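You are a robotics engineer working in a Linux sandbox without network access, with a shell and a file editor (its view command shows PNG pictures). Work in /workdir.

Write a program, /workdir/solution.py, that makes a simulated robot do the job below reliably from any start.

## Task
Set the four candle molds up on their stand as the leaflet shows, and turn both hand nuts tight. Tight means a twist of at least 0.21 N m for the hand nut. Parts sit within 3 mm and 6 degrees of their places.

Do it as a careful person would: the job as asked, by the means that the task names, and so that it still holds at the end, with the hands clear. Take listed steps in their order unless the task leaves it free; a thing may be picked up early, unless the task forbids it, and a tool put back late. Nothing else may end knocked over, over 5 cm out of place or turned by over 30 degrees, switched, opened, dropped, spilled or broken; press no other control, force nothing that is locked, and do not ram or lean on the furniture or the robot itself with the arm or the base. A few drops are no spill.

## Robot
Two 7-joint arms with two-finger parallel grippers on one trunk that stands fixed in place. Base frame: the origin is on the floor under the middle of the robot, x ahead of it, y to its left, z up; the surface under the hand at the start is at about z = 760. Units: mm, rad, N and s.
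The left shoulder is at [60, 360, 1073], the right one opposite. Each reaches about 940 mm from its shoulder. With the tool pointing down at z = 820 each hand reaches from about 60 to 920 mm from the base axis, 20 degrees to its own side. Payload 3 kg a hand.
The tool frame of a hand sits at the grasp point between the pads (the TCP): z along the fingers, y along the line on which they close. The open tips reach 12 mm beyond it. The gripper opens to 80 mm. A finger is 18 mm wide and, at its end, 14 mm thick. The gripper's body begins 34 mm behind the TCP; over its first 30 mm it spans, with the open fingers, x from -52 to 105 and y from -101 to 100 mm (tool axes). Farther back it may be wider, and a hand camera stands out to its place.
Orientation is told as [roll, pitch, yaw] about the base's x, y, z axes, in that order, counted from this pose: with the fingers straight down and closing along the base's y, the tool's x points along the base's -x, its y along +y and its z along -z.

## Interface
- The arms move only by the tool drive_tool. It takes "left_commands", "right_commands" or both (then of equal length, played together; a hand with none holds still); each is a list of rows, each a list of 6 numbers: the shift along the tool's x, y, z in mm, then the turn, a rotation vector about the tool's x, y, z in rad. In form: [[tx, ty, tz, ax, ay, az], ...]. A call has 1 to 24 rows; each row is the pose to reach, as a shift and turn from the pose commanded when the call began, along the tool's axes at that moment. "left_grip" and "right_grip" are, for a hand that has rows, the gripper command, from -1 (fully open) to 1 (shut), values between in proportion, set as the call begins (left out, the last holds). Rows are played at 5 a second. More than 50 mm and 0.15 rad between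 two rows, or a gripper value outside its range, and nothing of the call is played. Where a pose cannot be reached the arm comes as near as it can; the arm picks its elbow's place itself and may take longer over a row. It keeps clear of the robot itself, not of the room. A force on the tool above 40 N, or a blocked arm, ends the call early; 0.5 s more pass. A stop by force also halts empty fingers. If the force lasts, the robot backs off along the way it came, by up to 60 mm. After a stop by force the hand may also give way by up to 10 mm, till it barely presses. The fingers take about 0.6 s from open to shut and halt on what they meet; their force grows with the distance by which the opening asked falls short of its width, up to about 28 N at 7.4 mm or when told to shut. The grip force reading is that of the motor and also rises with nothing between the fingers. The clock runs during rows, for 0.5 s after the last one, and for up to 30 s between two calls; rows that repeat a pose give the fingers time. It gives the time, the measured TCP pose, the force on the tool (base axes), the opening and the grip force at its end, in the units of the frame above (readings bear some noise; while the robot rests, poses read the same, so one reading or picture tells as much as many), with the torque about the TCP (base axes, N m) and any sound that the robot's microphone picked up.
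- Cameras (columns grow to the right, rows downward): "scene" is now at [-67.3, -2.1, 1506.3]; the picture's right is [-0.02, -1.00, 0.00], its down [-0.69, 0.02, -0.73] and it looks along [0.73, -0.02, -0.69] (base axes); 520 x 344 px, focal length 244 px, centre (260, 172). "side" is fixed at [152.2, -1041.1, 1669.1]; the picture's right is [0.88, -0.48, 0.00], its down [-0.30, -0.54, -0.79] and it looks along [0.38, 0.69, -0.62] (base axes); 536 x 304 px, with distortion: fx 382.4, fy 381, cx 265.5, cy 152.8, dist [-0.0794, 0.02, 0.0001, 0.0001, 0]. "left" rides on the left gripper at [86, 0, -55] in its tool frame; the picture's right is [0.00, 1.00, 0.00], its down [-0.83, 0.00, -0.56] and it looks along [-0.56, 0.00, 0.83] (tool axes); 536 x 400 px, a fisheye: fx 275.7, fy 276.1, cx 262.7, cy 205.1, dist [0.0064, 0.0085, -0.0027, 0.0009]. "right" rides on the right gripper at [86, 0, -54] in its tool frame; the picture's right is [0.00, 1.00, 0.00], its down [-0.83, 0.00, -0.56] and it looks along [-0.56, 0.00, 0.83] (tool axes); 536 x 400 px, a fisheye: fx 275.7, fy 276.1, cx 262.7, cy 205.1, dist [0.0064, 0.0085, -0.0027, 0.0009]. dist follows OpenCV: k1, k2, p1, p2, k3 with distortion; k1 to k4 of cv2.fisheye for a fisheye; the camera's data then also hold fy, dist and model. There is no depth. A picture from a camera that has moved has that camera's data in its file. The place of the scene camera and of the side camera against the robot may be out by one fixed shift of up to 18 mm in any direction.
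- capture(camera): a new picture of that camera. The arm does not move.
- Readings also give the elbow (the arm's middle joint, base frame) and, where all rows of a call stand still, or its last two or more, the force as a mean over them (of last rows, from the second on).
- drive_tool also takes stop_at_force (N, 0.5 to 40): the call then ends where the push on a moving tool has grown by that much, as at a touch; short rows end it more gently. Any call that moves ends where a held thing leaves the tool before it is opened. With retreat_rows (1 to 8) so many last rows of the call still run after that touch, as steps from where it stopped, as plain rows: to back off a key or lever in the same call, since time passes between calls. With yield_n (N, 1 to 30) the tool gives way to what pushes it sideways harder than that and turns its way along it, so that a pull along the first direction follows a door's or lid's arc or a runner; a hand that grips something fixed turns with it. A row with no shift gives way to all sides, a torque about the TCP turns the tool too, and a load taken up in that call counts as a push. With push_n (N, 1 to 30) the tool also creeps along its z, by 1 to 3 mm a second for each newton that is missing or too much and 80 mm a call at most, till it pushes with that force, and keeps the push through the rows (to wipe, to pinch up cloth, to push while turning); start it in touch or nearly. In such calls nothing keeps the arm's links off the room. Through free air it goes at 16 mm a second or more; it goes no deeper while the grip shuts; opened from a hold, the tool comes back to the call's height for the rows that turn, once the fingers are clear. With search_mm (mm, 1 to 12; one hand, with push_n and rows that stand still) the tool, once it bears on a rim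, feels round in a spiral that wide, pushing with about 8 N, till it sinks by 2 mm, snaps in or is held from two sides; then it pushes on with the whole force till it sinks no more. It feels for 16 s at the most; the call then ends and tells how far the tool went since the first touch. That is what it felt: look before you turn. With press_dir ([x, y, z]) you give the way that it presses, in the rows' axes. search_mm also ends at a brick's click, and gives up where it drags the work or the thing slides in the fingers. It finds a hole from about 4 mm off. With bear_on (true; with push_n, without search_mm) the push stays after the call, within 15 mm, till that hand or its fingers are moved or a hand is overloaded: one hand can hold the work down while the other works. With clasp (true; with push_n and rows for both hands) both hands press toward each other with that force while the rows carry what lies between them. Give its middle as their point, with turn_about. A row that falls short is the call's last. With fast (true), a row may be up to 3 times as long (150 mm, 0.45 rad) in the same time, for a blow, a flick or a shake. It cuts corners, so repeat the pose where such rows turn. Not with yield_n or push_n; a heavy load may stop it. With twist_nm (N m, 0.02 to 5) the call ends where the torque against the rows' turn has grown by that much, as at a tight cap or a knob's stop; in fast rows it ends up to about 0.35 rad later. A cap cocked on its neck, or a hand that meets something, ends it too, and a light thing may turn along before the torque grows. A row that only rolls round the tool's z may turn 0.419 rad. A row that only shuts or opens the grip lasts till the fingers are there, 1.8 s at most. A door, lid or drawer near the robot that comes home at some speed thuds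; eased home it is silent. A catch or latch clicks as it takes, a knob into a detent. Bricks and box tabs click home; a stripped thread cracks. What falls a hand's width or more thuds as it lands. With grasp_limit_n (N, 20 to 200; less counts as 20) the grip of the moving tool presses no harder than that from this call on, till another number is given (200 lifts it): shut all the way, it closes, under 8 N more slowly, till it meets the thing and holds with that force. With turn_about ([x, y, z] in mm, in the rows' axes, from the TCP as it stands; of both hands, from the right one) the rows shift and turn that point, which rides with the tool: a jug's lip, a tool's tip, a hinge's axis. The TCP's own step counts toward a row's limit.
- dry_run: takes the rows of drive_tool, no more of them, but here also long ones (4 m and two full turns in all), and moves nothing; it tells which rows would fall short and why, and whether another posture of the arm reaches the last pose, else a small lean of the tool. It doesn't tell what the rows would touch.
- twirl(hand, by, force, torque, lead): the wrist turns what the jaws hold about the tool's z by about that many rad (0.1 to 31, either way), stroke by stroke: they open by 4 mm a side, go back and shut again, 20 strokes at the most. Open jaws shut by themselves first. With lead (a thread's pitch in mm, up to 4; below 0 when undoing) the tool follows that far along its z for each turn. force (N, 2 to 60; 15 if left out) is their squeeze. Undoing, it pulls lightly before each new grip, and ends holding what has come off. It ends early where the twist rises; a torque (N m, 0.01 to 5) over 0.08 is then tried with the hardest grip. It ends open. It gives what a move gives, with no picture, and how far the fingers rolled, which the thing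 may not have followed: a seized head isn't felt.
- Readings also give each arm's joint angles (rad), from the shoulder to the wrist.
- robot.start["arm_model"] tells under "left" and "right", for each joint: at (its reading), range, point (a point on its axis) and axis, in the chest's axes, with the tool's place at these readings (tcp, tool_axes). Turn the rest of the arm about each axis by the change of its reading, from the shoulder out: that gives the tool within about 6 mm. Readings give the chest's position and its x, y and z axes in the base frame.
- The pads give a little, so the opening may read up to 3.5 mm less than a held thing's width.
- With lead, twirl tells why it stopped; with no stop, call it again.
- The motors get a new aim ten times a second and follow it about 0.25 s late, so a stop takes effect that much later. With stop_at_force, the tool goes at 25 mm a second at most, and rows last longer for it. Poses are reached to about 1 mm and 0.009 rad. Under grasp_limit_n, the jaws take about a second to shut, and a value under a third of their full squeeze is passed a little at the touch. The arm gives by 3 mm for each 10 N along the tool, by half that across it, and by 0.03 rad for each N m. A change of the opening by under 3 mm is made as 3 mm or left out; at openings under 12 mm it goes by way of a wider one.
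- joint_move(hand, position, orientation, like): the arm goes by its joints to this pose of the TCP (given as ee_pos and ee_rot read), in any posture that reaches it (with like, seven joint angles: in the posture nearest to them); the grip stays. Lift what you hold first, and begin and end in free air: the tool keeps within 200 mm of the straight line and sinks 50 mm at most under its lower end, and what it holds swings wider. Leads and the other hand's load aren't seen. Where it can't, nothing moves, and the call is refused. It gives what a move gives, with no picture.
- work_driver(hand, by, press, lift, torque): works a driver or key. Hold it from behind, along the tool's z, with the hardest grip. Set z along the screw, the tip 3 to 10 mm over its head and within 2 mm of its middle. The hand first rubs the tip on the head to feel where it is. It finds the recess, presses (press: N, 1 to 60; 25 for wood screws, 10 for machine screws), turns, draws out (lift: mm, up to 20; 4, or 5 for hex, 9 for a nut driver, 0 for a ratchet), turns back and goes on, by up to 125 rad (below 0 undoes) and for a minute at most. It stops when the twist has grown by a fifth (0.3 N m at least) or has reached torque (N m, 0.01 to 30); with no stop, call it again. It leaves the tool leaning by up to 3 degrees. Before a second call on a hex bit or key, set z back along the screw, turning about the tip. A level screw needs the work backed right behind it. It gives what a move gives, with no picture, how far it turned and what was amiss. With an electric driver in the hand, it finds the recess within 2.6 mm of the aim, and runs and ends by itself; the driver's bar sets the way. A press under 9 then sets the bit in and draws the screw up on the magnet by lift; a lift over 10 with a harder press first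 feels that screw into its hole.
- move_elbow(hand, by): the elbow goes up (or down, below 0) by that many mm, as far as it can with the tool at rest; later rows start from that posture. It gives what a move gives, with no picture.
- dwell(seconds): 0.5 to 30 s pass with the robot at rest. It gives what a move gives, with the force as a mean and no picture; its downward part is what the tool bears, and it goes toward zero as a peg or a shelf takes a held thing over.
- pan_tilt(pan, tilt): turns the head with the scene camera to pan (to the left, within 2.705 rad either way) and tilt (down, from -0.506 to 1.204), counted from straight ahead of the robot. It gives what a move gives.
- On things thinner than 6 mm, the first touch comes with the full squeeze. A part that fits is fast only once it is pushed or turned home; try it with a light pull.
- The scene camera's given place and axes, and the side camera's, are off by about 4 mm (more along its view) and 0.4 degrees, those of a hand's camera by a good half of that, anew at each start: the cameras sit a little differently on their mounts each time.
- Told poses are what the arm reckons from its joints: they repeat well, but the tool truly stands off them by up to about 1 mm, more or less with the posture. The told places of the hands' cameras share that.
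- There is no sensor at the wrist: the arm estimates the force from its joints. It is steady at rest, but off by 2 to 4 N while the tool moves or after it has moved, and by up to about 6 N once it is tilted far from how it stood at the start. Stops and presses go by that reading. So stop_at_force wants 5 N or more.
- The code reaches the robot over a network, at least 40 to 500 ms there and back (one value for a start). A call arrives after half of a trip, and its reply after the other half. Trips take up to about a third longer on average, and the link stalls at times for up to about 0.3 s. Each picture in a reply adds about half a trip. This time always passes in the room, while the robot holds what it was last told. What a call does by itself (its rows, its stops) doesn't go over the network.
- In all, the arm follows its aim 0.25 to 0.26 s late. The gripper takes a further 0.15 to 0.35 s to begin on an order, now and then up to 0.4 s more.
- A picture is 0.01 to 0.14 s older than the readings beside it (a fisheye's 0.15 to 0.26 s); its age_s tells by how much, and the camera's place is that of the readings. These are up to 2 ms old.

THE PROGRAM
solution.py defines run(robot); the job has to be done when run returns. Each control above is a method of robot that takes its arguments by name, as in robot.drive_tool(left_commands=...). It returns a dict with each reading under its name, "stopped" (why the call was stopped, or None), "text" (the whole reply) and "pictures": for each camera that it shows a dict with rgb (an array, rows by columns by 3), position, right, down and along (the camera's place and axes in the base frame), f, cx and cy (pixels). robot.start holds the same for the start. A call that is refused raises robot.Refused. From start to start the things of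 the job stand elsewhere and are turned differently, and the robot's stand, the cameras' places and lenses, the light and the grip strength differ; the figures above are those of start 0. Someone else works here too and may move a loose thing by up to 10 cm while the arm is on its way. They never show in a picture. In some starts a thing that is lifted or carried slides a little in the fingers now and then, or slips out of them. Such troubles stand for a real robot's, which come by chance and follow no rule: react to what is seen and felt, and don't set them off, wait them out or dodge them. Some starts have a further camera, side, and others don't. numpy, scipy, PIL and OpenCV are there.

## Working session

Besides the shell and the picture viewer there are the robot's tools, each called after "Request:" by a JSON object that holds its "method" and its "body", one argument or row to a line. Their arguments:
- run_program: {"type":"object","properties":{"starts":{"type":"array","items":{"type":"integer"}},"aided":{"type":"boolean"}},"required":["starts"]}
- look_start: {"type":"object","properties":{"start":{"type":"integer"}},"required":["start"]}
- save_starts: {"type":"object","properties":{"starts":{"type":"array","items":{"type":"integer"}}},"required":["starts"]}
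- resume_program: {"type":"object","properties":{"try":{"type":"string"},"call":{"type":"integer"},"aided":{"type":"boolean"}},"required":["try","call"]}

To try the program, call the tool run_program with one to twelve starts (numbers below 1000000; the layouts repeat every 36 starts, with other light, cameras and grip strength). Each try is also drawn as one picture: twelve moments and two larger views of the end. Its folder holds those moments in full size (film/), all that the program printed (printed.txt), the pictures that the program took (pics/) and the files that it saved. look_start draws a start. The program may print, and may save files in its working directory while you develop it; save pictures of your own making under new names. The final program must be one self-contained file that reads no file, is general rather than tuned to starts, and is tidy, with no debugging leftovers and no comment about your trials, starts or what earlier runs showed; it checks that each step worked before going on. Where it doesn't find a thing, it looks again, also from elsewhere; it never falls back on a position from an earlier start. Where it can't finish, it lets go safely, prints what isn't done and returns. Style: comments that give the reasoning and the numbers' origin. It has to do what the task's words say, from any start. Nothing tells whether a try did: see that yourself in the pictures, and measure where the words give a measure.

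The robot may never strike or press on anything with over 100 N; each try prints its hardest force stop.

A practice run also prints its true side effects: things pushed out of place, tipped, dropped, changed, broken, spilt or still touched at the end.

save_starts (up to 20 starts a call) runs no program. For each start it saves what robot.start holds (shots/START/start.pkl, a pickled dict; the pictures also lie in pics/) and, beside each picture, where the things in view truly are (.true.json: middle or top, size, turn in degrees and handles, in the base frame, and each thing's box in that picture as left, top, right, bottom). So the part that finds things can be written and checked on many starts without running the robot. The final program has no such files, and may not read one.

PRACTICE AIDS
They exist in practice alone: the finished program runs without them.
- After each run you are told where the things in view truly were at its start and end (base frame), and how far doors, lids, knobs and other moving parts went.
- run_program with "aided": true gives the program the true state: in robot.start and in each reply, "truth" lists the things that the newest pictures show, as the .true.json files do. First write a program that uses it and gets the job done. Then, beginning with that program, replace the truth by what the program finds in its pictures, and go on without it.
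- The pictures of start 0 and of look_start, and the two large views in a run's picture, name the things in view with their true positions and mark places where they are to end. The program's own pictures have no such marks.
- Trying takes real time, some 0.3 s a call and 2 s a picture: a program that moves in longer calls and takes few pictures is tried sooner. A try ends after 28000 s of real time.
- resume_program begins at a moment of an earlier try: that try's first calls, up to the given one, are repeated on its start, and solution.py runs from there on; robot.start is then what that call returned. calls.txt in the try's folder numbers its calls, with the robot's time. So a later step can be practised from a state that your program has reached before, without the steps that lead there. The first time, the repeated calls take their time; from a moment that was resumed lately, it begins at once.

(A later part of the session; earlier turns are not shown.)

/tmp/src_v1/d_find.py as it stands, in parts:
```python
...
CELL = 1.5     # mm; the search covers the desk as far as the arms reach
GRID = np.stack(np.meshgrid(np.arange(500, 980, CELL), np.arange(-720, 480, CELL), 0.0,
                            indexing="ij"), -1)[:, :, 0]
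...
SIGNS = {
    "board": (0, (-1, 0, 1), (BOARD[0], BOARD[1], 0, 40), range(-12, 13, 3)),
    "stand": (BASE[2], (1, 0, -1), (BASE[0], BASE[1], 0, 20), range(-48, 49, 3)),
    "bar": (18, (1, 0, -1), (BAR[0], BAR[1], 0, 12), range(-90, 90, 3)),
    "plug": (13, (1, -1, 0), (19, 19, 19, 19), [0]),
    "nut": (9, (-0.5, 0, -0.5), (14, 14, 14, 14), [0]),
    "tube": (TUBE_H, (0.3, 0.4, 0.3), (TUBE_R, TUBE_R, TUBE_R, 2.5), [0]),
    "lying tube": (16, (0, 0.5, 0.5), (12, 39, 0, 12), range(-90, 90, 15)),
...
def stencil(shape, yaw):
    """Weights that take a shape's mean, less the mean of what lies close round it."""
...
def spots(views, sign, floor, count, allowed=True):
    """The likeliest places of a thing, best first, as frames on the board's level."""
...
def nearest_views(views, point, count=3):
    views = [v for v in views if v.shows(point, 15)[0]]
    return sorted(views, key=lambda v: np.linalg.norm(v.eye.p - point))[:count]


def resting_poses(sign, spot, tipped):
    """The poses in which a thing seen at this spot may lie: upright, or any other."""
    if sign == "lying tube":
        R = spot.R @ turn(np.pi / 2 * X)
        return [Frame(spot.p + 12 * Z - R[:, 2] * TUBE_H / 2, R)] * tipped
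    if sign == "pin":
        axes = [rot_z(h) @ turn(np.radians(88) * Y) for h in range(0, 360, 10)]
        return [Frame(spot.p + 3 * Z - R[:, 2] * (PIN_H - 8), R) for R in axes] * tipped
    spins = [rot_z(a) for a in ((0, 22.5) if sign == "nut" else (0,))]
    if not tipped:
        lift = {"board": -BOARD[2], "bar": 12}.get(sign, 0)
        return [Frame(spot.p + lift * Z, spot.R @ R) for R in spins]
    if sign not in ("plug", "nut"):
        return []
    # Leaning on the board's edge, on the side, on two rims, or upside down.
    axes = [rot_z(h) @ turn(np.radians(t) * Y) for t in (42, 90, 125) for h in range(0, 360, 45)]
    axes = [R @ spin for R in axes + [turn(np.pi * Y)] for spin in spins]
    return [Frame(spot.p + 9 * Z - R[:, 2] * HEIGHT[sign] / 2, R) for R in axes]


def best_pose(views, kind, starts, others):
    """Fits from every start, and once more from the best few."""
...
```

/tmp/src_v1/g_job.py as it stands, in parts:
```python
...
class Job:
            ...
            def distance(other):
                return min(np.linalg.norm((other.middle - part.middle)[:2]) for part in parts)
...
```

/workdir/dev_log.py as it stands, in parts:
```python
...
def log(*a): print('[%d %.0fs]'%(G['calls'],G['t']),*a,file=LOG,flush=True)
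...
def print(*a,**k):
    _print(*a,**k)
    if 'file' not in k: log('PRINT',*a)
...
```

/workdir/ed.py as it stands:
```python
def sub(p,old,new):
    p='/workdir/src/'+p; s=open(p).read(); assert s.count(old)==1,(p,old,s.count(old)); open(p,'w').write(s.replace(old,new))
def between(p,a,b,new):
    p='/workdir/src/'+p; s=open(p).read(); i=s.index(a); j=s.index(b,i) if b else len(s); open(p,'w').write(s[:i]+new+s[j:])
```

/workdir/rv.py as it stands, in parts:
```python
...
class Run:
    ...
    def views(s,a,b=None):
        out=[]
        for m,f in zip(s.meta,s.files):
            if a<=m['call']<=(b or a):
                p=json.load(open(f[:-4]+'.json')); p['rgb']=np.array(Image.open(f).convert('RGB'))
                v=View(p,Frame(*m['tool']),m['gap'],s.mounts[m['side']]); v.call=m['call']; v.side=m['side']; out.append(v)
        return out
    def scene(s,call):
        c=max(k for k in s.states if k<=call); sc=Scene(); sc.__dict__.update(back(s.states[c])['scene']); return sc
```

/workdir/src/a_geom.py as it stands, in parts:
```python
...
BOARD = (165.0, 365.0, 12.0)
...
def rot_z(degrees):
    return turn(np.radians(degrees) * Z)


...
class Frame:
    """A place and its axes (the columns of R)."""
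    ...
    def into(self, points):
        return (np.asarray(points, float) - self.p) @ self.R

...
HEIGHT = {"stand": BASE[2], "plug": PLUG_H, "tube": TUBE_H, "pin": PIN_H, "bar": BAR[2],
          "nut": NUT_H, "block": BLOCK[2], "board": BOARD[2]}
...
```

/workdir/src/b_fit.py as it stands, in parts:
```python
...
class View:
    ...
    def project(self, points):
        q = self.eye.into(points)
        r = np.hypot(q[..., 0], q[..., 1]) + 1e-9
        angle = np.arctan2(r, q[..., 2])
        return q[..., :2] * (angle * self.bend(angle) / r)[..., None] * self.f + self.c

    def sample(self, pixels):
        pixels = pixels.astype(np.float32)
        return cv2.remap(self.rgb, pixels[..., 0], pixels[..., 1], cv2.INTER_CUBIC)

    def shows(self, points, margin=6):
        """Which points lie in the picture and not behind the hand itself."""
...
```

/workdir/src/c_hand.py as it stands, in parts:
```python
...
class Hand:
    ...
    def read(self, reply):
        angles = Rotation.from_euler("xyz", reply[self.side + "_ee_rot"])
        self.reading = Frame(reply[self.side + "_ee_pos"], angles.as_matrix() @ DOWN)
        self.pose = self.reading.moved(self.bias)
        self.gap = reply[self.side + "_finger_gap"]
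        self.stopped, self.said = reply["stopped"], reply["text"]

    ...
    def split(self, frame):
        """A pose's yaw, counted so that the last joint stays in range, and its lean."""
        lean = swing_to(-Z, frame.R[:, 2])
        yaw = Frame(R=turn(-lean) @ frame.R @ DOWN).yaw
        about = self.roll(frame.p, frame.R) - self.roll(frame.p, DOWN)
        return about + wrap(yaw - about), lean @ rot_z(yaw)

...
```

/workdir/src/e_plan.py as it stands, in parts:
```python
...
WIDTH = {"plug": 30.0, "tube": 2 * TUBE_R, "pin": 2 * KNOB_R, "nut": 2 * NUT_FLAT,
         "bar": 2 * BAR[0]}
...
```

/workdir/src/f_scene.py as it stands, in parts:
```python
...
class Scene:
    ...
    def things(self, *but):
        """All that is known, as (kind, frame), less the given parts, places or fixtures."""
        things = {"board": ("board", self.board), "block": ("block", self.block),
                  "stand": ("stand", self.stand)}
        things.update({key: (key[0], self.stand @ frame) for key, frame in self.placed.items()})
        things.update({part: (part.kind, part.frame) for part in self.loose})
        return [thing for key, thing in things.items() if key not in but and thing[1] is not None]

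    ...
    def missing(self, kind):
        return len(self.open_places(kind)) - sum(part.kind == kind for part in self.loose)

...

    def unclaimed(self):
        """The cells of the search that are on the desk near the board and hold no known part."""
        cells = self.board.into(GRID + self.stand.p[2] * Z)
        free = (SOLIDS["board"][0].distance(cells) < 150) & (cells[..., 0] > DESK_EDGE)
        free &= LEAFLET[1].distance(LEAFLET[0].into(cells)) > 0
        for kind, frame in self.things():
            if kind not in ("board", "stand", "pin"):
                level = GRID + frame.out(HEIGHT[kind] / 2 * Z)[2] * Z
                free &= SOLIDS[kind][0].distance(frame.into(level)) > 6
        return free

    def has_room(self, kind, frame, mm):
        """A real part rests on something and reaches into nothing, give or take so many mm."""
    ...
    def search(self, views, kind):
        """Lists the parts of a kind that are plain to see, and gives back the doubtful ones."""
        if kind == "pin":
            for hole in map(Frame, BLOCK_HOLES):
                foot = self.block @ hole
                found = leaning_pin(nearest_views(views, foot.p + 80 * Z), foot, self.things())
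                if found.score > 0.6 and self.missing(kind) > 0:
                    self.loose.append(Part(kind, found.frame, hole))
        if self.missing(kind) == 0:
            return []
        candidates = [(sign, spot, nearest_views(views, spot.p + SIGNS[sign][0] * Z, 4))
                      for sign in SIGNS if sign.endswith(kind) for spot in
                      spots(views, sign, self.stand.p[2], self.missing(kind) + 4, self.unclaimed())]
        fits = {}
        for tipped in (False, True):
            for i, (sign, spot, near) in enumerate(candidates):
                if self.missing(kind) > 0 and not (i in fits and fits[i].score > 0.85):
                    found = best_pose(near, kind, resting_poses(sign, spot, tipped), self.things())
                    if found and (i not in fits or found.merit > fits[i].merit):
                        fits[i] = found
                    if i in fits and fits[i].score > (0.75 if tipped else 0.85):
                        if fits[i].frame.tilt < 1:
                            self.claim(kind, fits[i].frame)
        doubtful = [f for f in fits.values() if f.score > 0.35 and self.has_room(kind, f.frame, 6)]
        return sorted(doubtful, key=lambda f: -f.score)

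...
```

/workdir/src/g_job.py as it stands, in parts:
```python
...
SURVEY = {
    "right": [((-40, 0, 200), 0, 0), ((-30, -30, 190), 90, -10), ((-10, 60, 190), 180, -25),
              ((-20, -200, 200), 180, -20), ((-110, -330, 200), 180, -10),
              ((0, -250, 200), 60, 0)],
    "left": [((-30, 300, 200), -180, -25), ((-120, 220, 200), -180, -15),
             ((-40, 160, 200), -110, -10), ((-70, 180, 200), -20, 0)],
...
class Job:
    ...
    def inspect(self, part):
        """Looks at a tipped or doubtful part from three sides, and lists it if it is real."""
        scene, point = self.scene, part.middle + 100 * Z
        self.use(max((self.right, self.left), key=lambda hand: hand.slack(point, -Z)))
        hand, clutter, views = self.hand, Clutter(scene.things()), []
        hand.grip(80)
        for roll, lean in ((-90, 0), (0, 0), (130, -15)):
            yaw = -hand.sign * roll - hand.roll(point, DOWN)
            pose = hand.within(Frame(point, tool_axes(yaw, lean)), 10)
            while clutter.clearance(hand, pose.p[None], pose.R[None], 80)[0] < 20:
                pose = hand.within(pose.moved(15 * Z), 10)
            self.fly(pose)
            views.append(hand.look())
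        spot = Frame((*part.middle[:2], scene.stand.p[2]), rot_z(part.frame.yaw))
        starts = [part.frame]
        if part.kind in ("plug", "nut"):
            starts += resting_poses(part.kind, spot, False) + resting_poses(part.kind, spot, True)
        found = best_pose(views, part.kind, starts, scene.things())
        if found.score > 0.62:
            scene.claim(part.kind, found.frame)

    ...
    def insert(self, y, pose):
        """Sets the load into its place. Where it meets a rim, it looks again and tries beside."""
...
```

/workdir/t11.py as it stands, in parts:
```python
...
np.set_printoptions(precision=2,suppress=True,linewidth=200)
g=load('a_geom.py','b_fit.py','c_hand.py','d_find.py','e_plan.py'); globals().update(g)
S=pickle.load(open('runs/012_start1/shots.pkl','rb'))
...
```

```bash
cd /workdir && cat dev_log.py mk.py rv.py t19.py t20.py t21.py ed.py dbg.py rt.py; ls; ls runs
```

```text
# ======== development harness ========
import pickle, time, os, traceback, sys
NAME={'plug':'mold plug','tube':'mold tube','nut':'hand nut','pin':'wick pin','bar':'clamp bar','stand':'mold stand'}
LOG=open('log.txt','w'); G={'truth':[],'calls':0,'t':0,'elbow':0,'views':[]}
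def log(*a): print('[%d %.0fs]'%(G['calls'],G['t']),*a,file=LOG,flush=True)
np.set_printoptions(precision=1,suppress=True,linewidth=200)
class Spy:
    def __init__(s,r): s.r=r; s.start=r.start; s.Refused=r.Refused
    def __getattr__(s,n):
        def call(**k):
            G['calls']+=1; r=getattr(s.r,n)(**k); G['t']=r.get('time',G['t'])
            if 'truth' in r and n=='capture': G['truth']=r['truth']
            if 'left_elbow' in r: G['elbow']=max(G['elbow'],r['left_elbow'][1])
            if r['stopped'] and 'stop_at_force' not in k or n=='twirl': log('  stop',n,r['stopped'],[l for l in r['text'].split('\n') if 'rolled' in l or 'strokes' in l],*([r[k['hand']+'_ee_pos'],r[k['hand']+'_torque']] if n=='twirl' else []))
            for l in r['text'].split('\n'):
                if 'sound' in l or 'heard' in l or 'left the' in l: log('  SOUND',l)
            return r
        return call
def true_near(kind,frame):
    c=frame.out(Z*({'stand':69}.get(kind) or HEIGHT[kind]/2)); T=[t for t in G['truth'] if t['name']==NAME.get(kind) and 'size' in t]
    if not T: return ''
    t=min(T,key=lambda t:np.linalg.norm(np.array(t['centre'])-c)); return 'err %s tilt %.1f/%d'%(c-t['centre'],frame.tilt,t['tilt'])
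_fit=fit
def fit(views,kind,*a,**k):
    f=_fit(views,kind,*a,**k); f.serial=G['n']=G.get('n',0)+1; G[kind]=f; return f
_lp=leaning_pin
def leaning_pin(*a):
    G['pin']=f=_lp(*a); return f
def wrap_(cls,name,after=None,before=None):
    f=getattr(cls,name)
    def g(s,*a,**k):
        if before: before(s,*a,**k)
        try: r=f(s,*a,**k)
        except Trouble as e:
            if after and cls is Scene: log('  FAIL',name,e,{k:'%.2f/%d'%(G[k].score,G[k].count) for k in HEIGHT if k in G})
            raise
        if after: after(s,r,*a,**k)
        return r
    setattr(cls,name,g)
sc=lambda k:'%.2f/%d'%(G[k].score,G[k].count)
def _look(h,v): G['views'].append(dict(call=G['calls'],side=h.side,tool=(v.tool.p,v.tool.R),gap=v.gap,mount=(h.mount.p,h.mount.R)))
wrap_(Hand,'look',_look)
wrap_(Hand,'feel',lambda h,r,*g,force:log('   feel',force,r,'off',h.pose.p-g[-1].p,'gap',h.gap,(h.stopped or '')[:60] if r and 'touch' not in (h.stopped or '') else ''))
wrap_(Scene,'follow',lambda s,r,p,v:log('   follow',p.kind,p.frame.p,sc(p.kind),true_near(p.kind,p.frame)))
wrap_(Scene,'follow_stand',lambda s,r,*a:log('   stand',s.stand.p,'%.2f'%s.stand.yaw,sc('stand')))
wrap_(Scene,'see_placed',lambda s,r,v,k,y,*a:log('   placed',k,y,r,(s.placed[k,y].p if r else s.stand.into(G[k].frame.p))-[0,y,SEAT[k]],sc(k),true_near(k,s.stand@s.placed[k,y]) if r else ''))
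wrap_(Job,'see_load',lambda j,r,v:log('   load',j.load.frame.p,sc(j.load.kind),(v.tool@j.load.frame).p,true_near(j.load.kind,v.tool@j.load.frame)))
wrap_(Job,'calibrate',lambda j,r,v:log(' calib',j.hand.side,j.hand.mount.p,G['stand'].frame.p,sc('stand')))
wrap_(Job,'inspect',lambda j,r,p:log(' inspect',p.kind,p.middle,'%.0f'%p.frame.tilt,sc(p.kind)))
wrap_(Job,'survey',lambda j,r:log('SURVEY board',j.scene.board.p,'block',j.scene.block.p,' '.join('%s(%d,%d,%d|%d)'%(p.kind,*p.middle,p.frame.tilt) for p in j.scene.loose),'missing',{k:j.scene.missing(k) for k in STEPS if j.scene.missing(k)}))
def _save(j,kind):
    hs=[{k:v for k,v in h.__dict__.items() if k!='robot'} for h in(j.right,j.left)]
    def plain(o):
        if isinstance(o,Frame): return ('F',o.p,o.R)
        if isinstance(o,Part): return ('P',plain(o.__dict__))
        if isinstance(o,dict): return {k:plain(v) for k,v in o.items()}
        if isinstance(o,(list,tuple)): return type(o)(plain(v) for v in o)
        return o
    G.setdefault('states',{})[G['calls']]=plain(dict(hands=hs,scene=j.scene.__dict__,side=j.hand.side,turns=j.nut_turns))
def _move(j,m,kind): log('MOVE',m.part.kind,m.hand.side,m.part.middle,'->',m.place if m.place is not None else m.put.p,'cost %.1f'%m.cost,'yaw %.0f->%.0f'%((m.frame@m.grip).yaw,m.put.yaw),'lean %.0f'%np.degrees(np.arctan2(-m.grip.R[2,0],-m.grip.R[2,2])))
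wrap_(Job,'next_move',_move,_save)
wrap_(Job,'turn_nut',before=lambda j,y,t:(_save(j,0),log('MOVE turn',y,t)))
_print=print
def print(*a,**k):
    _print(*a,**k)
    if 'file' not in k: log('PRINT',*a)
MAX_TROUBLES=5
RESUME=None
def run(robot):
    j=Job(Spy(robot)); t=time.process_time()
    if RESUME:
        def back(o):
            if isinstance(o,tuple) and o and isinstance(o[0],str) and o[0]=='F': return Frame(o[1],o[2])
            if isinstance(o,tuple) and o and isinstance(o[0],str) and o[0]=='P': p=Part.__new__(Part); p.__dict__.update(back(o[1])); return p
            if isinstance(o,dict): return {k:back(v) for k,v in o.items()}
            if isinstance(o,(list,tuple)): return type(o)(back(v) for v in o)
            return o
        s=back(pickle.loads(RESUME[1])); G['calls']=RESUME[0]
        for h,d in zip((j.right,j.left),s['hands']): h.__dict__.update(d)
        j.scene.__dict__.update(s['scene']); j.hand=getattr(j,s['side']); j.calibrated=True; j.nut_turns=s.get('turns',j.nut_turns)
        real=j.survey; j.survey=lambda:setattr(j,'survey',real); free=j.free_hand; j.free_hand=lambda:setattr(j,'free_hand',free)
    try: j.work()
    finally:
        log('END cpu %.0f'%(time.process_time()-t),'elbow',G['elbow'],sorted(j.scene.placed))
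        pickle.dump(dict(views=G['views'],states=G.get('states')),open('state.pkl','wb'))
import sys,glob,pickle
s=''.join(open(f).read() for f in sorted(glob.glob('/workdir/src/*.py')))
if 'final' not in sys.argv:
    d=open('/workdir/dev_log.py').read()
    if len(sys.argv)>2:
        st=pickle.load(open(f'/workdir/runs/{sys.argv[1]}/state.pkl','rb'))['states']; c=int(sys.argv[2])
        d=d.replace('RESUME=None','RESUME=(%d,%r)'%(c,pickle.dumps(st[c])))
    s+=d
open('/workdir/solution.py','w').write(s); compile(s,'solution.py','exec')
# views and states of a run, for offline work
from dbg import *
import sys,time,glob,os,json
g=load(*sorted(os.path.basename(f) for f in glob.glob('/workdir/src/*.py'))); globals().update(g)
np.set_printoptions(precision=1,suppress=True,linewidth=200)
def back(o):
    if isinstance(o,tuple) and o and isinstance(o[0],str) and o[0]=='F': return Frame(o[1],o[2])
    if isinstance(o,tuple) and o and isinstance(o[0],str) and o[0]=='P': p=Part.__new__(Part); p.__dict__.update(back(o[1])); return p
    if isinstance(o,dict): return {k:back(v) for k,v in o.items()}
    if isinstance(o,(list,tuple)): return type(o)(back(v) for v in o)
    return o
class Run:
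    def __init__(s,name):
        s.d=sorted(glob.glob('/workdir/runs/%s*'%name))[0]; st=pickle.load(open(s.d+'/state.pkl','rb')); s.states=st['states'] or {}
        fs=sorted((f for f in glob.glob(s.d+'/pics/*.png') if not os.path.basename(f).startswith('000')),key=lambda f:int(os.path.basename(f).split('_')[0]))
        s.meta=st['views']; s.files=fs[-len(s.meta):] if len(fs)>=len(s.meta) else fs
        s.mounts={m['side']:Frame(*m['mount']) for m in s.meta}
    def views(s,a,b=None):
        out=[]
        for m,f in zip(s.meta,s.files):
            if a<=m['call']<=(b or a):
                p=json.load(open(f[:-4]+'.json')); p['rgb']=np.array(Image.open(f).convert('RGB'))
                v=View(p,Frame(*m['tool']),m['gap'],s.mounts[m['side']]); v.call=m['call']; v.side=m['side']; out.append(v)
        return out
    def scene(s,call):
        c=max(k for k in s.states if k<=call); sc=Scene(); sc.__dict__.update(back(s.states[c])['scene']); return sc
# replays the searches of a run's surveys
from rv import *
import re
for name in sys.argv[1:]:
    r=Run(name); t=open(r.d+'/log.txt').read(); prev=0
    for l in re.finditer(r'\[(\d+) \d+s\] (PRINT Look|SURVEY|MOVE| inspect)',t):
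        c=int(l[1])
        if l[2]=='PRINT Look': prev=c
        if l[2] not in('SURVEY',): continue
        V=r.views(prev+1,c); n=[i for i,v in enumerate(V) if v.side=='left']; V=[v for v in V[:n[3]+1] if v.gap>75]
        sc=r.scene(min(k for k in r.states if k>=c)); was=sc.loose; sc.loose=[]; t0=time.time()
        D={k:sc.search(V,k) for k in("pin","tube","bar","plug","nut")}
        print(name,c,len(V),'%.0fs'%(time.time()-t0),{k:sc.missing(k) for k in STEPS if sc.missing(k)},'doubt',' '.join('%s(%d,%d,%d|%d)%.2f'%(k,*Part(k,f.frame).middle,f.frame.tilt,f.score) for k in D for f in D[k] if sc.missing(k)))
from rv import *
import t8
def sim(j):
    sc=j.scene; out=''; j.right.fence=sc.board.p[1]+375
    for n in range(30):
        kind=sc.step()
        if not kind: break
        try: m=j.next_move(kind)
        except Trouble as e: out+=' FAIL '+str(e); break
        j.hand=m.hand; lean=np.degrees(np.arctan2(-m.grip.R[2,0],-m.grip.R[2,2]))
        if m.place is None:
            m.part.frame=Frame((*(m.put@m.grip.inv()).out(Z*HEIGHT[m.part.kind]/2)[:2],sc.stand.p[2])); m.part.moves+=1; out+=' [%s %s%.0f/%.0f>%d,%d]'%(m.part.kind,m.hand.side[0],m.cost,lean,*m.part.frame.p[:2])
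        else:
            sc.loose.remove(m.part); sc.placed[kind,m.place]=Frame((0,m.place,SEAT[kind]))
            if m.cost>15 or lean<-40 or lean>10 or kind=='nut' and abs(lean)>1: out+=' %s:%s%.0f/%.0f'%(kind[:2],m.hand.side[0],m.cost,lean)
    return out
for a in sys.argv[1:]:
    j=Job(t8.Rob); t0=time.time()
    if '_' in a: j.scene=Run(a.split(':')[0]).scene(int(a.split(':')[1]))
    else:
        th,off=t8.layout(int(a)); sc=j.scene
        for k,f in th:
            f=Frame(f.p,f.R)
            if k in('board','stand'): setattr(sc,k,f)
            else: sc.loose.append(Part(k,f))
        sc.block=sc.board@Frame(BLOCK_AT)
    print(a,sim(j),'%.0fs'%(time.time()-t0),flush=True)
from rv import *
def ortho(views,z):
    points=GRID+z*Z; total,weights=0,0
    for view in views:
        coarse=points[2::4,2::4]; seen=view.shows(coarse.reshape(-1,3)).reshape(coarse.shape[:2])
        w=cv2.resize(seen*(200/np.linalg.norm(coarse-view.eye.p,axis=-1))**3,points.shape[1::-1])[...,None]
        total+=w*np.log(np.maximum(view.sample(view.project(points)),0)+12); weights+=w
    return total/(weights+1e-6)
ims=[]
for name,a,b,nuts in(('014_start17',101,128,[(610,-110),(685,-435)]),('014_start0',0,28,[(615,-369),(689,-523)])):
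    r=Run(name); V=r.views(a,b); sc=r.scene(170); L=ortho(V,sc.stand.p[2]+9)
    ims.append(np.clip((np.exp(L)-12)*1.5,0,255).astype(np.uint8)[::-1,::-1].copy())
    for x,y in nuts+[(696,24),(698,-103),(760,-400),(560,-200)]:
        i,j=int((x-500)/CELL),int((y+720)/CELL); print(name,x,y,np.exp(L[i-5:i+5,j-5:j+5].mean((0,1)))-12)
sheet(ims,'v/a.png',1,(1200,480))
def sub(p,old,new):
    p='/workdir/src/'+p; s=open(p).read(); assert s.count(old)==1,(p,old,s.count(old)); open(p,'w').write(s.replace(old,new))
def between(p,a,b,new):
    p='/workdir/src/'+p; s=open(p).read(); i=s.index(a); j=s.index(b,i) if b else len(s); open(p,'w').write(s[:i]+new+s[j:])
import pickle, numpy as np, cv2
from PIL import Image
def load(*names):
    g={}
    exec('\n'.join(open('/workdir/src/'+n).read() for n in names),g)
    return g
def draw(g,view,items,others=(),sc=4,pad=25,size=None):
    im=cv2.resize(np.clip(view.rgb,0,255).astype(np.uint8),None,fx=sc,fy=sc,interpolation=cv2.INTER_CUBIC)
    allp=[]
    for kind,fr in items:
        e=g['visible_edges'](view,kind,fr,others)
        if not len(e): continue
        off,sure,_=g['match_edges'](view,e,2)
        px=view.project(e[:,:3]); allp.append(px)
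        for p,o,s in zip(px,off,sure):
            c=(0,255,0) if abs(o)<1.2 and s>.15 else (255,0,255)
            cv2.circle(im,tuple(int(round(v)) for v in (p+.5)*sc-.5),1,c,-1)
    if allp and pad is not None:
        a=np.vstack(allp); lo=np.maximum(a.min(0)-pad,0); hi=a.max(0)+pad
        im=im[int(lo[1]*sc):int(hi[1]*sc),int(lo[0]*sc):int(hi[0]*sc)]
    return np.ascontiguousarray(im[::-1,::-1])
def sheet(ims,name,cols=4,cell=(390,390),labels=None):
    rows=(len(ims)+cols-1)//cols
    W=np.zeros((rows*cell[1],cols*cell[0],3),np.uint8)
    for k,im in enumerate(ims):
        s=min(cell[0]/im.shape[1],cell[1]/im.shape[0]); im=cv2.resize(im,(int(im.shape[1]*s),int(im.shape[0]*s)),interpolation=cv2.INTER_AREA if s<1 else cv2.INTER_CUBIC)
        y,x=k//cols*cell[1],k%cols*cell[0]; W[y:y+im.shape[0],x:x+im.shape[1]]=im
        if labels: cv2.putText(W,str(labels[k]),(x+3,y+14),0,0.45,(255,255,0),1)
    Image.fromarray(W).save(name)
# shows the moves of a log that needed more than one touch, or had a trouble
import sys,re,glob
for d in sorted(glob.glob('/workdir/runs/%s*'%sys.argv[1])):
    t=open(d+'/log.txt').read(); print('==',d.split('/')[-1],t.strip().split('\n')[-1][:40])
    for m in re.split(r'\n(?=\[\d+ \d+s\] MOVE)',t)[1:]:
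        if m.count('feel 6')>1:
            L=[l for l in m.split('\n') if re.search('MOVE|load|feel 6|feel 1[28]',l)]
            print('\n'.join(l[:118].replace('stopped in row','r') for l in L[:int(sys.argv[2]) if len(sys.argv)>2 else 8]))
cam.py
dbg.py
dev_exp.py
dev_log.py
dev_survey.py
ed.py
lay.py
lib0.py
lib1.py
mk.py
pics
rt.py
runs
rv.py
shots
solution.py
src
start0
t1.py
t10.py
t11.py
t12.py
t13.py
t14.py
t15.py
t16.py
t17.py
t18.py
t19.py
t2.py
t20.py
t21.py
t3.py
t4.py
t5.py
t6.py
t7.py
t8.py
t9.py
v
003_start0
004_start0
005_start0
006_start0
007_start0
007_start72
008_start12
008_start17
008_start30
008_start35
008_start9
009_start12
009_start17
009_start32
009_start35
010_start35
011_start35
012_start1
013_start1
014_start0
014_start10
014_start17
014_start3
014_start32
014_start33
```

```bash
cd /workdir && cat > t22.py <<'EOF'
from rv import *
r=Run('014_start17'); V=r.views(101,128); print([(v.call,v.side,round(v.gap)) for v in V])
n=[i for i,v in enumerate(V) if v.side=='left']; V=[v for v in V[:n[3]+1] if v.gap>75]
sc=r.scene(170); sc.loose=[]
for k in("pin","tube","bar","plug"): sc.search(V,k)
S=spots(V,'nut',sc.stand.p[2],12,sc.unclaimed())
for s in S:
    near=nearest_views(V,s.p+9*Z,4); f=best_pose(near,'nut',resting_poses('nut',s,False),sc.things())
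    print(s.p,f.frame.p,'%.2f/%d'%(f.score,f.count),sc.has_room('nut',f.frame,4),[v.call for v in near])
print([(p.kind,p.middle) for p in sc.loose])
EOF
python3 t22.py; grep -n "SURVEY\|inspect\|PRINT" runs/014_start17/log.txt | cut -c1-400
```

```text
[(105, 'right', 80), (108, 'right', 80), (110, 'right', 80), (112, 'right', 80), (114, 'right', 80), (116, 'right', 80), (118, 'right', 80), (122, 'left', 80), (124, 'left', 80), (126, 'left', 80), (128, 'left', 80)]
[ 687.5 -433.5  773.6] [ 686.2 -438.4  767.6] 0.62/160 True [116, 105]
[702.5  22.5 773.6] [696.8  24.5 769.2] 0.55/176 True [108, 128, 124, 112]
[ 630.5 -106.5  773.6] [ 627.1 -107.4  771.5] 0.38/279 True [110, 105, 128, 112]
[ 702.5 -105.   773.6] [ 696.9 -103.9  767.8] 0.56/163 False [108, 110, 105, 128]
[702.5 -16.5 773.6] [697.1 -17.  768.9] 0.48/189 True [108, 110, 128, 112]
[ 701.  -144.   773.6] [ 697.3 -144.4  771.7] 0.54/178 True [110, 108, 114, 105]
[ 896.  -259.5  773.6] [ 892.3 -258.5  775.5] 0.36/251 True [114, 118, 112, 108]
[563.  145.5 773.6] [560.4 149.4 778.4] 0.25/320 False [124, 126, 122, 105]
[ 707.  -429.   773.6] [ 707.2 -429.1  779.9] 0.43/223 False [116, 114, 105]
[ 972.5 -465.   773.6] [ 984.4 -466.   765.4] 0.44/251 False [118, 114, 108]
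[ 611.  -111.   773.6] [ 609.9 -110.3  772.5] 0.94/320 True [110, 105, 128, 112]
[ 557.  -289.5  773.6] [ 561.7 -288.4  787.3] 0.23/309 False [118, 116, 105, 114]
[('pin', array([ 811.7, -328.3,  838.4])), ('pin', array([ 811.4, -273.8,  838.3])), ('pin', array([ 857. , -328.3,  838.3])), ('pin', array([ 861. , -273.3,  838.3])), ('tube', array([869. , 216.7, 813.3])), ('tube', array([695.1, 289.4, 813.4])), ('tube', array([775.5, 296.2, 813.6])), ('tube', array([865.4, 154.5, 813.1])), ('bar', array([669.9, -60.4, 790.1]))]
7:[36 94s]  inspect plug [ 828.7 -204.1  777. ] 72 0.45/180
8:[45 119s]  inspect nut [ 685.5 -435.6  774. ] 51 0.86/253
9:[45 119s] SURVEY board [740.  -60.6 759.8] block [ 834.6 -303.1  773.5] pin(810,-328,838|1) pin(811,-273,838|2) pin(857,-328,838|2) pin(859,-273,838|1) tube(695,289,813|0) tube(775,296,813|0) tube(869,216,813|0) tube(865,154,813|0) bar(669,-60,789|0) plug(705,222,785|0) plug(774,163,785|0) plug(662,159,785|0) nut(609,-110,780|0) plug(828,-200,775|68) nut(685,-435,774|50) missing {}
49:[100 220s] PRINT Looking again: no plug was found that a hand can take to the stand
51:[136 313s]  inspect plug [847.5 315.4 780.8] 31 0.80/255
52:[146 338s]  inspect nut [ 685.3 -435.8  773.6] 50 0.90/251
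53:[155 363s]  inspect nut [696.2  24.8 782.6] 121 0.46/114
54:[164 389s]  inspect nut [ 698.2 -103.4  777. ] 15 0.50/119
55:[164 389s] SURVEY board [740.  -60.6 759.8] block [ 834.6 -303.1  773.5] pin(811,-328,838|2) pin(811,-273,838|2) pin(857,-328,838|3) pin(861,-273,838|2) tube(695,289,813|0) tube(775,296,813|0) tube(868,216,813|0) tube(865,154,813|0) bar(669,-60,790|0) plug(847,315,781|31) nut(685,-435,774|49) nut(695,-104,780|109) missing {}
168:[294 601s] PRINT Trying again: the tube does not go into its place
205:[327 648s] PRINT Looking again: the tube does not go into its place
211:[369 760s]  inspect nut [ 685.6 -435.9  773.8] 49 0.90/251
212:[378 785s]  inspect nut [696.8  24.4 782.2] 97 0.38/90
213:[387 811s]  inspect nut [ 702.  -104.6  782.2] 71 0.40/126
214:[396 837s]  inspect nut [696.7 -18.4 783.3] 30 0.47/121
215:[405 863s]  inspect nut [ 698.4 -144.2  775.8] 36 0.48/84
216:[414 889s]  inspect nut [ 639.3 -104.6  785.2] 21 0.40/181
217:[414 889s] SURVEY board [740.  -60.6 759.8] block [ 834.6 -303.1  773.1] tube(620,143,811|0) tube(869,216,813|0) tube(775,296,813|0) tube(865,154,813|0) bar(670,-60,789|0) nut(685,-436,774|48) missing {'nut': 1}
295:[524 1104s] PRINT Looking again: the stand is not where it was seen
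297:[561 1191s]  inspect nut [ 685.4 -436.1  773.8] 47 0.88/251
298:[561 1191s] SURVEY board [740.  -60.6 759.8] block [ 834.6 -303.1  773.1] nut(610,-110,780|0) nut(684,-436,774|46) missing {}
360:[654 1687s] PRINT Done.
```

```bash
cd /workdir && python3 t21.py && python3 - <<'EOF'
from PIL import Image
im=Image.open('/workdir/v/a.png'); print(im.size)
a=im.crop((400,240,800,480)).resize((1200,720),Image.BICUBIC); a.save('/workdir/v/b.png')
EOF
```

```text
014_start17 610 -110 [47.5 46.4 45.8]
014_start17 685 -435 [44.6 40.7 38.7]
014_start17 696 24 [75.2 65.8 54.5]
014_start17 698 -103 [56.  53.2 50.2]
014_start17 760 -400 [ 80.2  96.3 116.1]
014_start17 560 -200 [131.2 118.5 106. ]
014_start0 615 -369 [51.6 48.  46.3]
014_start0 689 -523 [49.1 44.3 41.9]
014_start0 696 24 [64.2 46.4 46.6]
014_start0 698 -103 [75.5 64.3 51.7]
014_start0 760 -400 [ 84.2  96.5 113. ]
014_start0 560 -200 [97.3 77.3 65.8]
(1200, 960)
```

View /workdir/v/b.png

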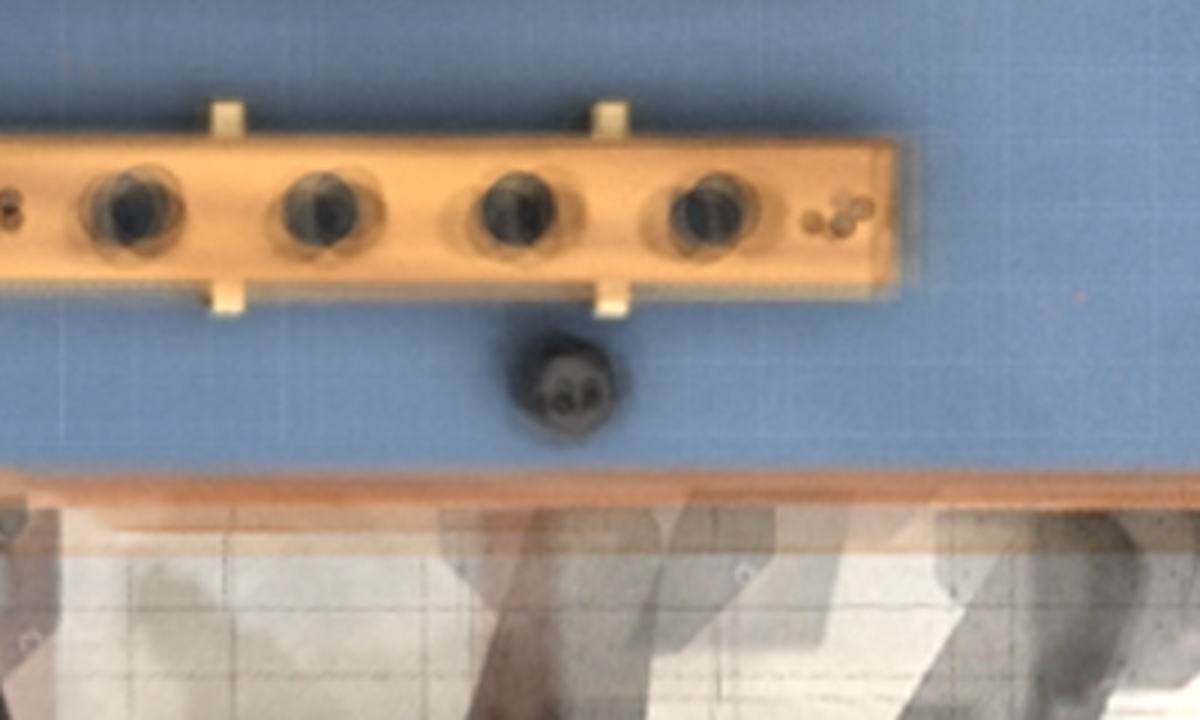

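```bash
cd /workdir && cat > t22.py <<'EOF'
from rv import *
r=Run('014_start17'); V=r.views(101,128)
sc=r.scene(170); sc.loose=[]
height, mix, shape, yaws = SIGNS['nut']
points = GRID + (sc.stand.p[2] + height) * Z
for v in V:
    p=np.array([610,-110,782.]); print(v.call,v.side,v.shows(p),np.linalg.norm(v.eye.p-p).round(),v.eye.p)
total, weights = 0.0, 0.0
for view in V:
    coarse = points[2::4, 2::4]
    seen = view.shows(coarse.reshape(-1, 3)).reshape(coarse.shape[:2])
    near = (200 / np.linalg.norm(coarse - view.eye.p, axis=-1)) ** 3
    weight = cv2.resize(seen * near, points.shape[1::-1])
    total += weight * (np.log(np.maximum(view.sample(view.project(points)), 0) + 12) @ mix)
    weights += weight
picture=(total/(weights+1e-6)).astype(np.float32)
a=cv2.filter2D(picture,-1,stencil(shape,0))
np.set_printoptions(precision=2)
j=int((-110+720)/CELL); print(a[int(90/CELL):int(150/CELL):2,j]); print(picture[int(80/CELL):int(150/CELL):2,j])
for x,y in ((702.5,22.5),(687.5,-433.5),(896,-259.5),(630.5,-106.5)): print(a[int((x-500)/CELL),int((y+720)/CELL)])
for k in("pin","tube","bar","plug"): sc.search(V,k)
u=sc.unclaimed(); print(u[int(90/CELL):int(150/CELL):2,j]); print([(k,f.p) for k,f in sc.things()])
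EOF
python3 t22.py
```

```text
105 right [ True] 332.0 [ 606.7 -168.7 1108.7]
108 right [False] 259.0 [ 676.2  -58.7 1027.3]
110 right [ True] 300.0 [ 769.3 -163.2 1030.6]
112 right [ True] 369.0 [ 841.9   -2.5 1048. ]
114 right [False] 387.0 [ 840.7 -261.7 1052.6]
116 right [ True] 412.0 [ 761.8 -392.5 1040.3]
118 right [ True] 395.0 [ 757.  -381.6 1027.6]
122 left [ True] 491.0 [ 825.3  238.2 1053.9]
124 left [ True] 399.0 [ 749.3  158.  1043.3]
126 left [ True] 416.0 [ 786.4  169.4 1035.4]
128 left [ True] 357.0 [ 650.9  150.  1023.5]
[-0.05  0.04  0.1   0.13  0.11  0.1   0.15  0.22  0.24  0.24  0.23  0.23  0.25  0.27  0.25  0.16  0.01 -0.11 -0.17 -0.18]
[-4.65 -4.65 -4.65 -4.62 -4.48 -4.34 -4.31 -4.23 -3.82 -3.84 -4.06 -4.18 -4.3  -4.22 -3.73 -3.66 -3.91 -4.13 -4.14 -4.24 -4.37 -4.46 -4.6  -4.85]
0.31862992
0.38160163
0.25376323
0.31826508
[ True  True  True  True  True  True  True  True  True  True  True  True  True  True  True  True  True False False False]
[('board', array([739.99, -60.63, 759.79])), ('block', array([ 834.59, -303.07,  773.54])), ('stand', array([798.6 , -60.7 , 773.57])), ('plug', array([ 799.24, -155.99,  793.23])), ('plug', array([797.78,  35.07, 793.37])), ('plug', array([797.95, -28.37, 793.36])), ('pin', array([ 809.53, -330.58,  777.43])), ('pin', array([ 809.21, -275.92,  777.4 ])), ('pin', array([ 860.21, -330.5 ,  777.39])), ('pin', array([ 859.41, -275.5 ,  777.36])), ('tube', array([868.97, 216.7 , 773.33])), ('tube', array([695.14, 289.38, 773.44])), ('tube', array([775.55, 296.18, 773.6 ])), ('tube', array([865.43, 154.54, 773.12])), ('bar', array([669.89, -60.42, 785.1 ]))]
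```

```bash
cd /workdir && cat > t23.py <<'EOF'
from rv import *
import re
for name in ['013_start1','014_start0','014_start10','014_start17','014_start3','014_start32','014_start33']:
    r=Run(name); t=open(r.d+'/log.txt').read(); prev=0
    for l in re.finditer(r'\[(\d+) \d+s\] (PRINT Look|SURVEY)',t):
        c=int(l[1])
        if l[2]=='PRINT Look': prev=c; continue
        V=r.views(prev+1,c); n=[i for i,v in enumerate(V) if v.side=='left']; V=[v for v in V[:n[3]+1] if v.gap>75]
        try: sc=r.scene(min(k for k in r.states if k>=c))
        except ValueError: continue
        nuts=[p.middle for p in sc.loose if p.kind=='nut']
        if name=='014_start17': nuts=[np.array([610,-110,0]),np.array([685,-436,0])]
        sc.loose=[p for p in sc.loose if p.kind!='nut']; u=sc.unclaimed(); out=''
        for mix in ((-.5,0,-.5),(0,0,-1),(0.3,0,-1)):
            SIGNS['nut']=(9,mix,(14,14,14,14),[0])
            S=spots(V,'nut',sc.stand.p[2],25,u)
            out+=' %s'%[next((i for i,s in enumerate(S) if np.linalg.norm((s.p-q)[:2])<9),None) for q in nuts]
        print(name,c,[q[:2].round() for q in nuts],out,flush=True)
EOF
python3 t23.py
```

```text
013_start1 28 [array([ 711., -504.]), array([ 648., -370.])]  [0, 1] [0, 1] [0, 1]
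013_start1 304 [array([ 718., -437.]), array([ 648., -370.])]  [0, 1] [0, 1] [0, 1]
013_start1 392 [array([665., -15.])]  [0] [0] [0]
013_start1 488 []  [] [] []
013_start1 516 [array([665., -15.])]  [0] [0] [0]
013_start1 612 []  [] [] []
013_start1 640 [array([666., -15.])]  [0] [0] [0]
013_start1 736 []  [] [] []
013_start1 764 [array([664., -14.])]  [0] [0] [0]
013_start1 851 []  [] [] []
013_start1 879 [array([663., -15.])]  [0] [0] [0]
013_start1 975 []  [] [] []
014_start0 28 [array([ 615., -369.]), array([ 689., -523.])]  [0, 1] [0, 1] [0, 3]
014_start0 340 [array([ 615., -368.]), array([ 689., -522.])]  [0, 1] [0, 1] [0, 7]
014_start10 28 [array([ 587., -417.]), array([ 668., -562.])]  [0, 1] [0, 1] [0, 1]
014_start17 45 [array([ 610, -110]), array([ 685, -436])]  [5, 0] [0, 12] [0, None]
014_start17 164 [array([ 610, -110]), array([ 685, -436])]  [10, 0] [0, 12] [0, None]
014_start17 414 [array([ 610, -110]), array([ 685, -436])]  [7, 0] [0, 6] [0, None]
014_start17 561 [array([ 610, -110]), array([ 685, -436])]  [1, 0] [0, 12] [0, None]
014_start3 45 [array([ 701., -445.]), array([ 631., -375.])]  [0, 1] [0, 1] [0, 1]
014_start3 98 [array([ 701., -445.]), array([ 631., -375.])]  [0, 1] [0, 1] [0, 1]
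014_start3 152 [array([ 701., -445.]), array([ 631., -375.])]  [0, 1] [0, 1] [0, 1]
014_start3 206 [array([ 701., -445.]), array([ 631., -375.])]  [0, 1] [0, 1] [0, 1]
014_start3 259 [array([ 701., -445.]), array([ 631., -375.])]  [0, 1] [0, 1] [0, 1]
014_start32 38 [array([ 599., -326.]), array([ 703., -486.])]  [1, 0] [0, None] [0, None]
014_start32 340 [array([ 599., -326.]), array([ 705., -487.])]  [1, 0] [0, None] [0, None]
014_start33 28 [array([ 639., -407.]), array([ 700., -446.])]  [0, 1] [1, 0] [1, 0]
014_start33 183 [array([ 640., -407.]), array([ 701., -446.])]  [0, 1] [1, 0] [1, 0]
014_start33 253 [array([ 701., -446.]), array([ 639., -407.])]  [0, 1] [0, 1] [0, 1]
014_start33 323 [array([ 701., -446.]), array([ 640., -407.])]  [0, 1] [0, 1] [0, 1]
014_start33 393 [array([ 639., -407.]), array([ 700., -446.])]  [0, 1] [1, 0] [1, 0]
```

```bash
cd /workdir && cat > /tmp/e.py <<'EOF'
import sys; sys.path.insert(0,'/workdir')
from ed import *
sub('d_find.py','''    "nut": (9, (-0.5, 0, -0.5), (14, 14, 14, 14), [0]),
''','''    "nut": (9, (0, 0, -1), (14, 14, 14, 14), [0]),                 # against the blue board
    "fallen nut": (9, (-0.5, 0, -0.5), (14, 14, 14, 14), [0]),     # against the brown desk
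''')
sub('d_find.py','''    spins = [rot_z(a) for a in ((0, 22.5) if sign == "nut" else (0,))]
    if not tipped:
        lift = {"board": -BOARD[2], "bar": 12}.get(sign, 0)
        return [Frame(spot.p + lift * Z, spot.R @ R) for R in spins]
    if sign not in ("plug", "nut"):
''','''    kind = sign.split()[-1]
    spins = [rot_z(a) for a in ((0, 22.5) if kind == "nut" else (0,))]
    if not tipped:       # the bar lies on rests 12 mm high
        return [Frame(spot.p + 12 * (kind == "bar") * Z, spot.R @ R) for R in spins]
    if kind not in ("plug", "nut"):
''')
sub('d_find.py','R[:, 2] * HEIGHT[sign] / 2, R) for R in axes]','R[:, 2] * HEIGHT[kind] / 2, R) for R in axes]')
sub('f_scene.py','''    def unclaimed(self):
        """The cells of the search that are on the desk near the board and hold no known part."""''','''    def unclaimed(self, margin):
        """The cells of the search that are on the desk near the board, clear of known parts."""''')
sub('f_scene.py','distance(frame.into(level)) > 6','distance(frame.into(level)) > margin')
between('f_scene.py','        candidates = [(sign, spot, nearest_views','        fits = {}','''        candidates, free = [], self.unclaimed(0.35 * WIDTH[kind])
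        for sign in (sign for sign in SIGNS if sign.endswith(kind)):
            for spot in spots(views, sign, self.stand.p[2], self.missing(kind) + 4, free):
                if kind != "nut" or all(np.linalg.norm(spot.p - c[1].p) > 6 for c in candidates):
                    near = nearest_views(views, spot.p + SIGNS[sign][0] * Z, 4)
                    candidates.append((sign, spot, near))
''')
sub('g_job.py','if found.score > 0.62:','if found.score > 0.68:')
EOF
python3 /tmp/e.py && python3 t19.py 014_start17 014_start32 014_start3/ 014_start0 2>&1 | cut -c1-330
```

```text
014_start17 45 11 45s {'plug': 1, 'nut': 1} doubt plug(847,315,780|30)0.87 nut(685,-435,773|51)0.85 nut(697,-111,774|26)0.67 nut(702,-18,784|72)0.53 nut(630,-105,781|25)0.51 nut(699,22,774|21)0.51 nut(820,310,779|94)0.47 nut(565,-326,771|55)0.44 nut(970,-289,772|132)0.41
014_start17 164 11 49s {'plug': 1, 'nut': 1} doubt plug(847,315,780|30)0.89 plug(735,453,784|88)0.42 nut(685,-435,773|49)0.88 nut(685,-435,773|49)0.86 nut(698,23,777|25)0.58 nut(695,-9,781|47)0.54 nut(630,-106,782|23)0.53 nut(701,-102,781|28)0.51 nut(823,313,774|87)0.45 nut(967,-286,777|66)0.43 nut(894,-267,775|19)0.40
014_start17 414 11 40s {'nut': 1} doubt nut(685,-435,773|48)0.85 nut(685,-435,773|48)0.81 nut(697,16,778|33)0.62 nut(700,-110,780|38)0.57 nut(702,-17,784|72)0.54 nut(564,146,783|86)0.51 nut(577,411,774|129)0.47 nut(631,-108,782|20)0.45 nut(967,-286,778|68)0.39 nut(566,-283,769|55)0.35
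014_start17 561 11 29s {'nut': 1} doubt nut(685,-436,773|47)0.86 nut(695,-437,768|51)0.53 nut(701,-432,781|96)0.51 nut(582,405,781|103)0.48 nut(906,-238,773|63)0.44 nut(905,115,782|73)0.43
014_start32 38 11 40s {'nut': 1} doubt nut(703,-486,776|43)0.84 nut(703,-486,776|43)0.84 nut(696,-27,778|41)0.56 nut(693,-157,779|98)0.53 nut(696,-59,780|35)0.53 nut(896,-309,773|53)0.45 nut(584,356,780|57)0.44 nut(910,-331,781|101)0.44 nut(966,-331,780|113)0.42
014_start32 340 11 26s {'nut': 1} doubt nut(705,-487,774|31)0.93 nut(905,64,775|5)0.49 nut(897,-310,772|54)0.45 nut(680,-159,775|60)0.43
Traceback (most recent call last):
  File "/workdir/t19.py", line 5, in <module>
    r=Run(name); t=open(r.d+'/log.txt').read(); prev=0
  File "/workdir/rv.py", line 14, in __init__
    s.d=sorted(glob.glob('/workdir/runs/%s*'%name))[0]; st=pickle.load(open(s.d+'/state.pkl','rb')); s.states=st['states'] or {}
                                                                       ~~~~^^^^^^^^^^^^^^^^^^^^^^^
NotADirectoryError: [Errno 20] Not a directory: '/workdir/runs/014_start3/calls.txt/state.pkl'
```

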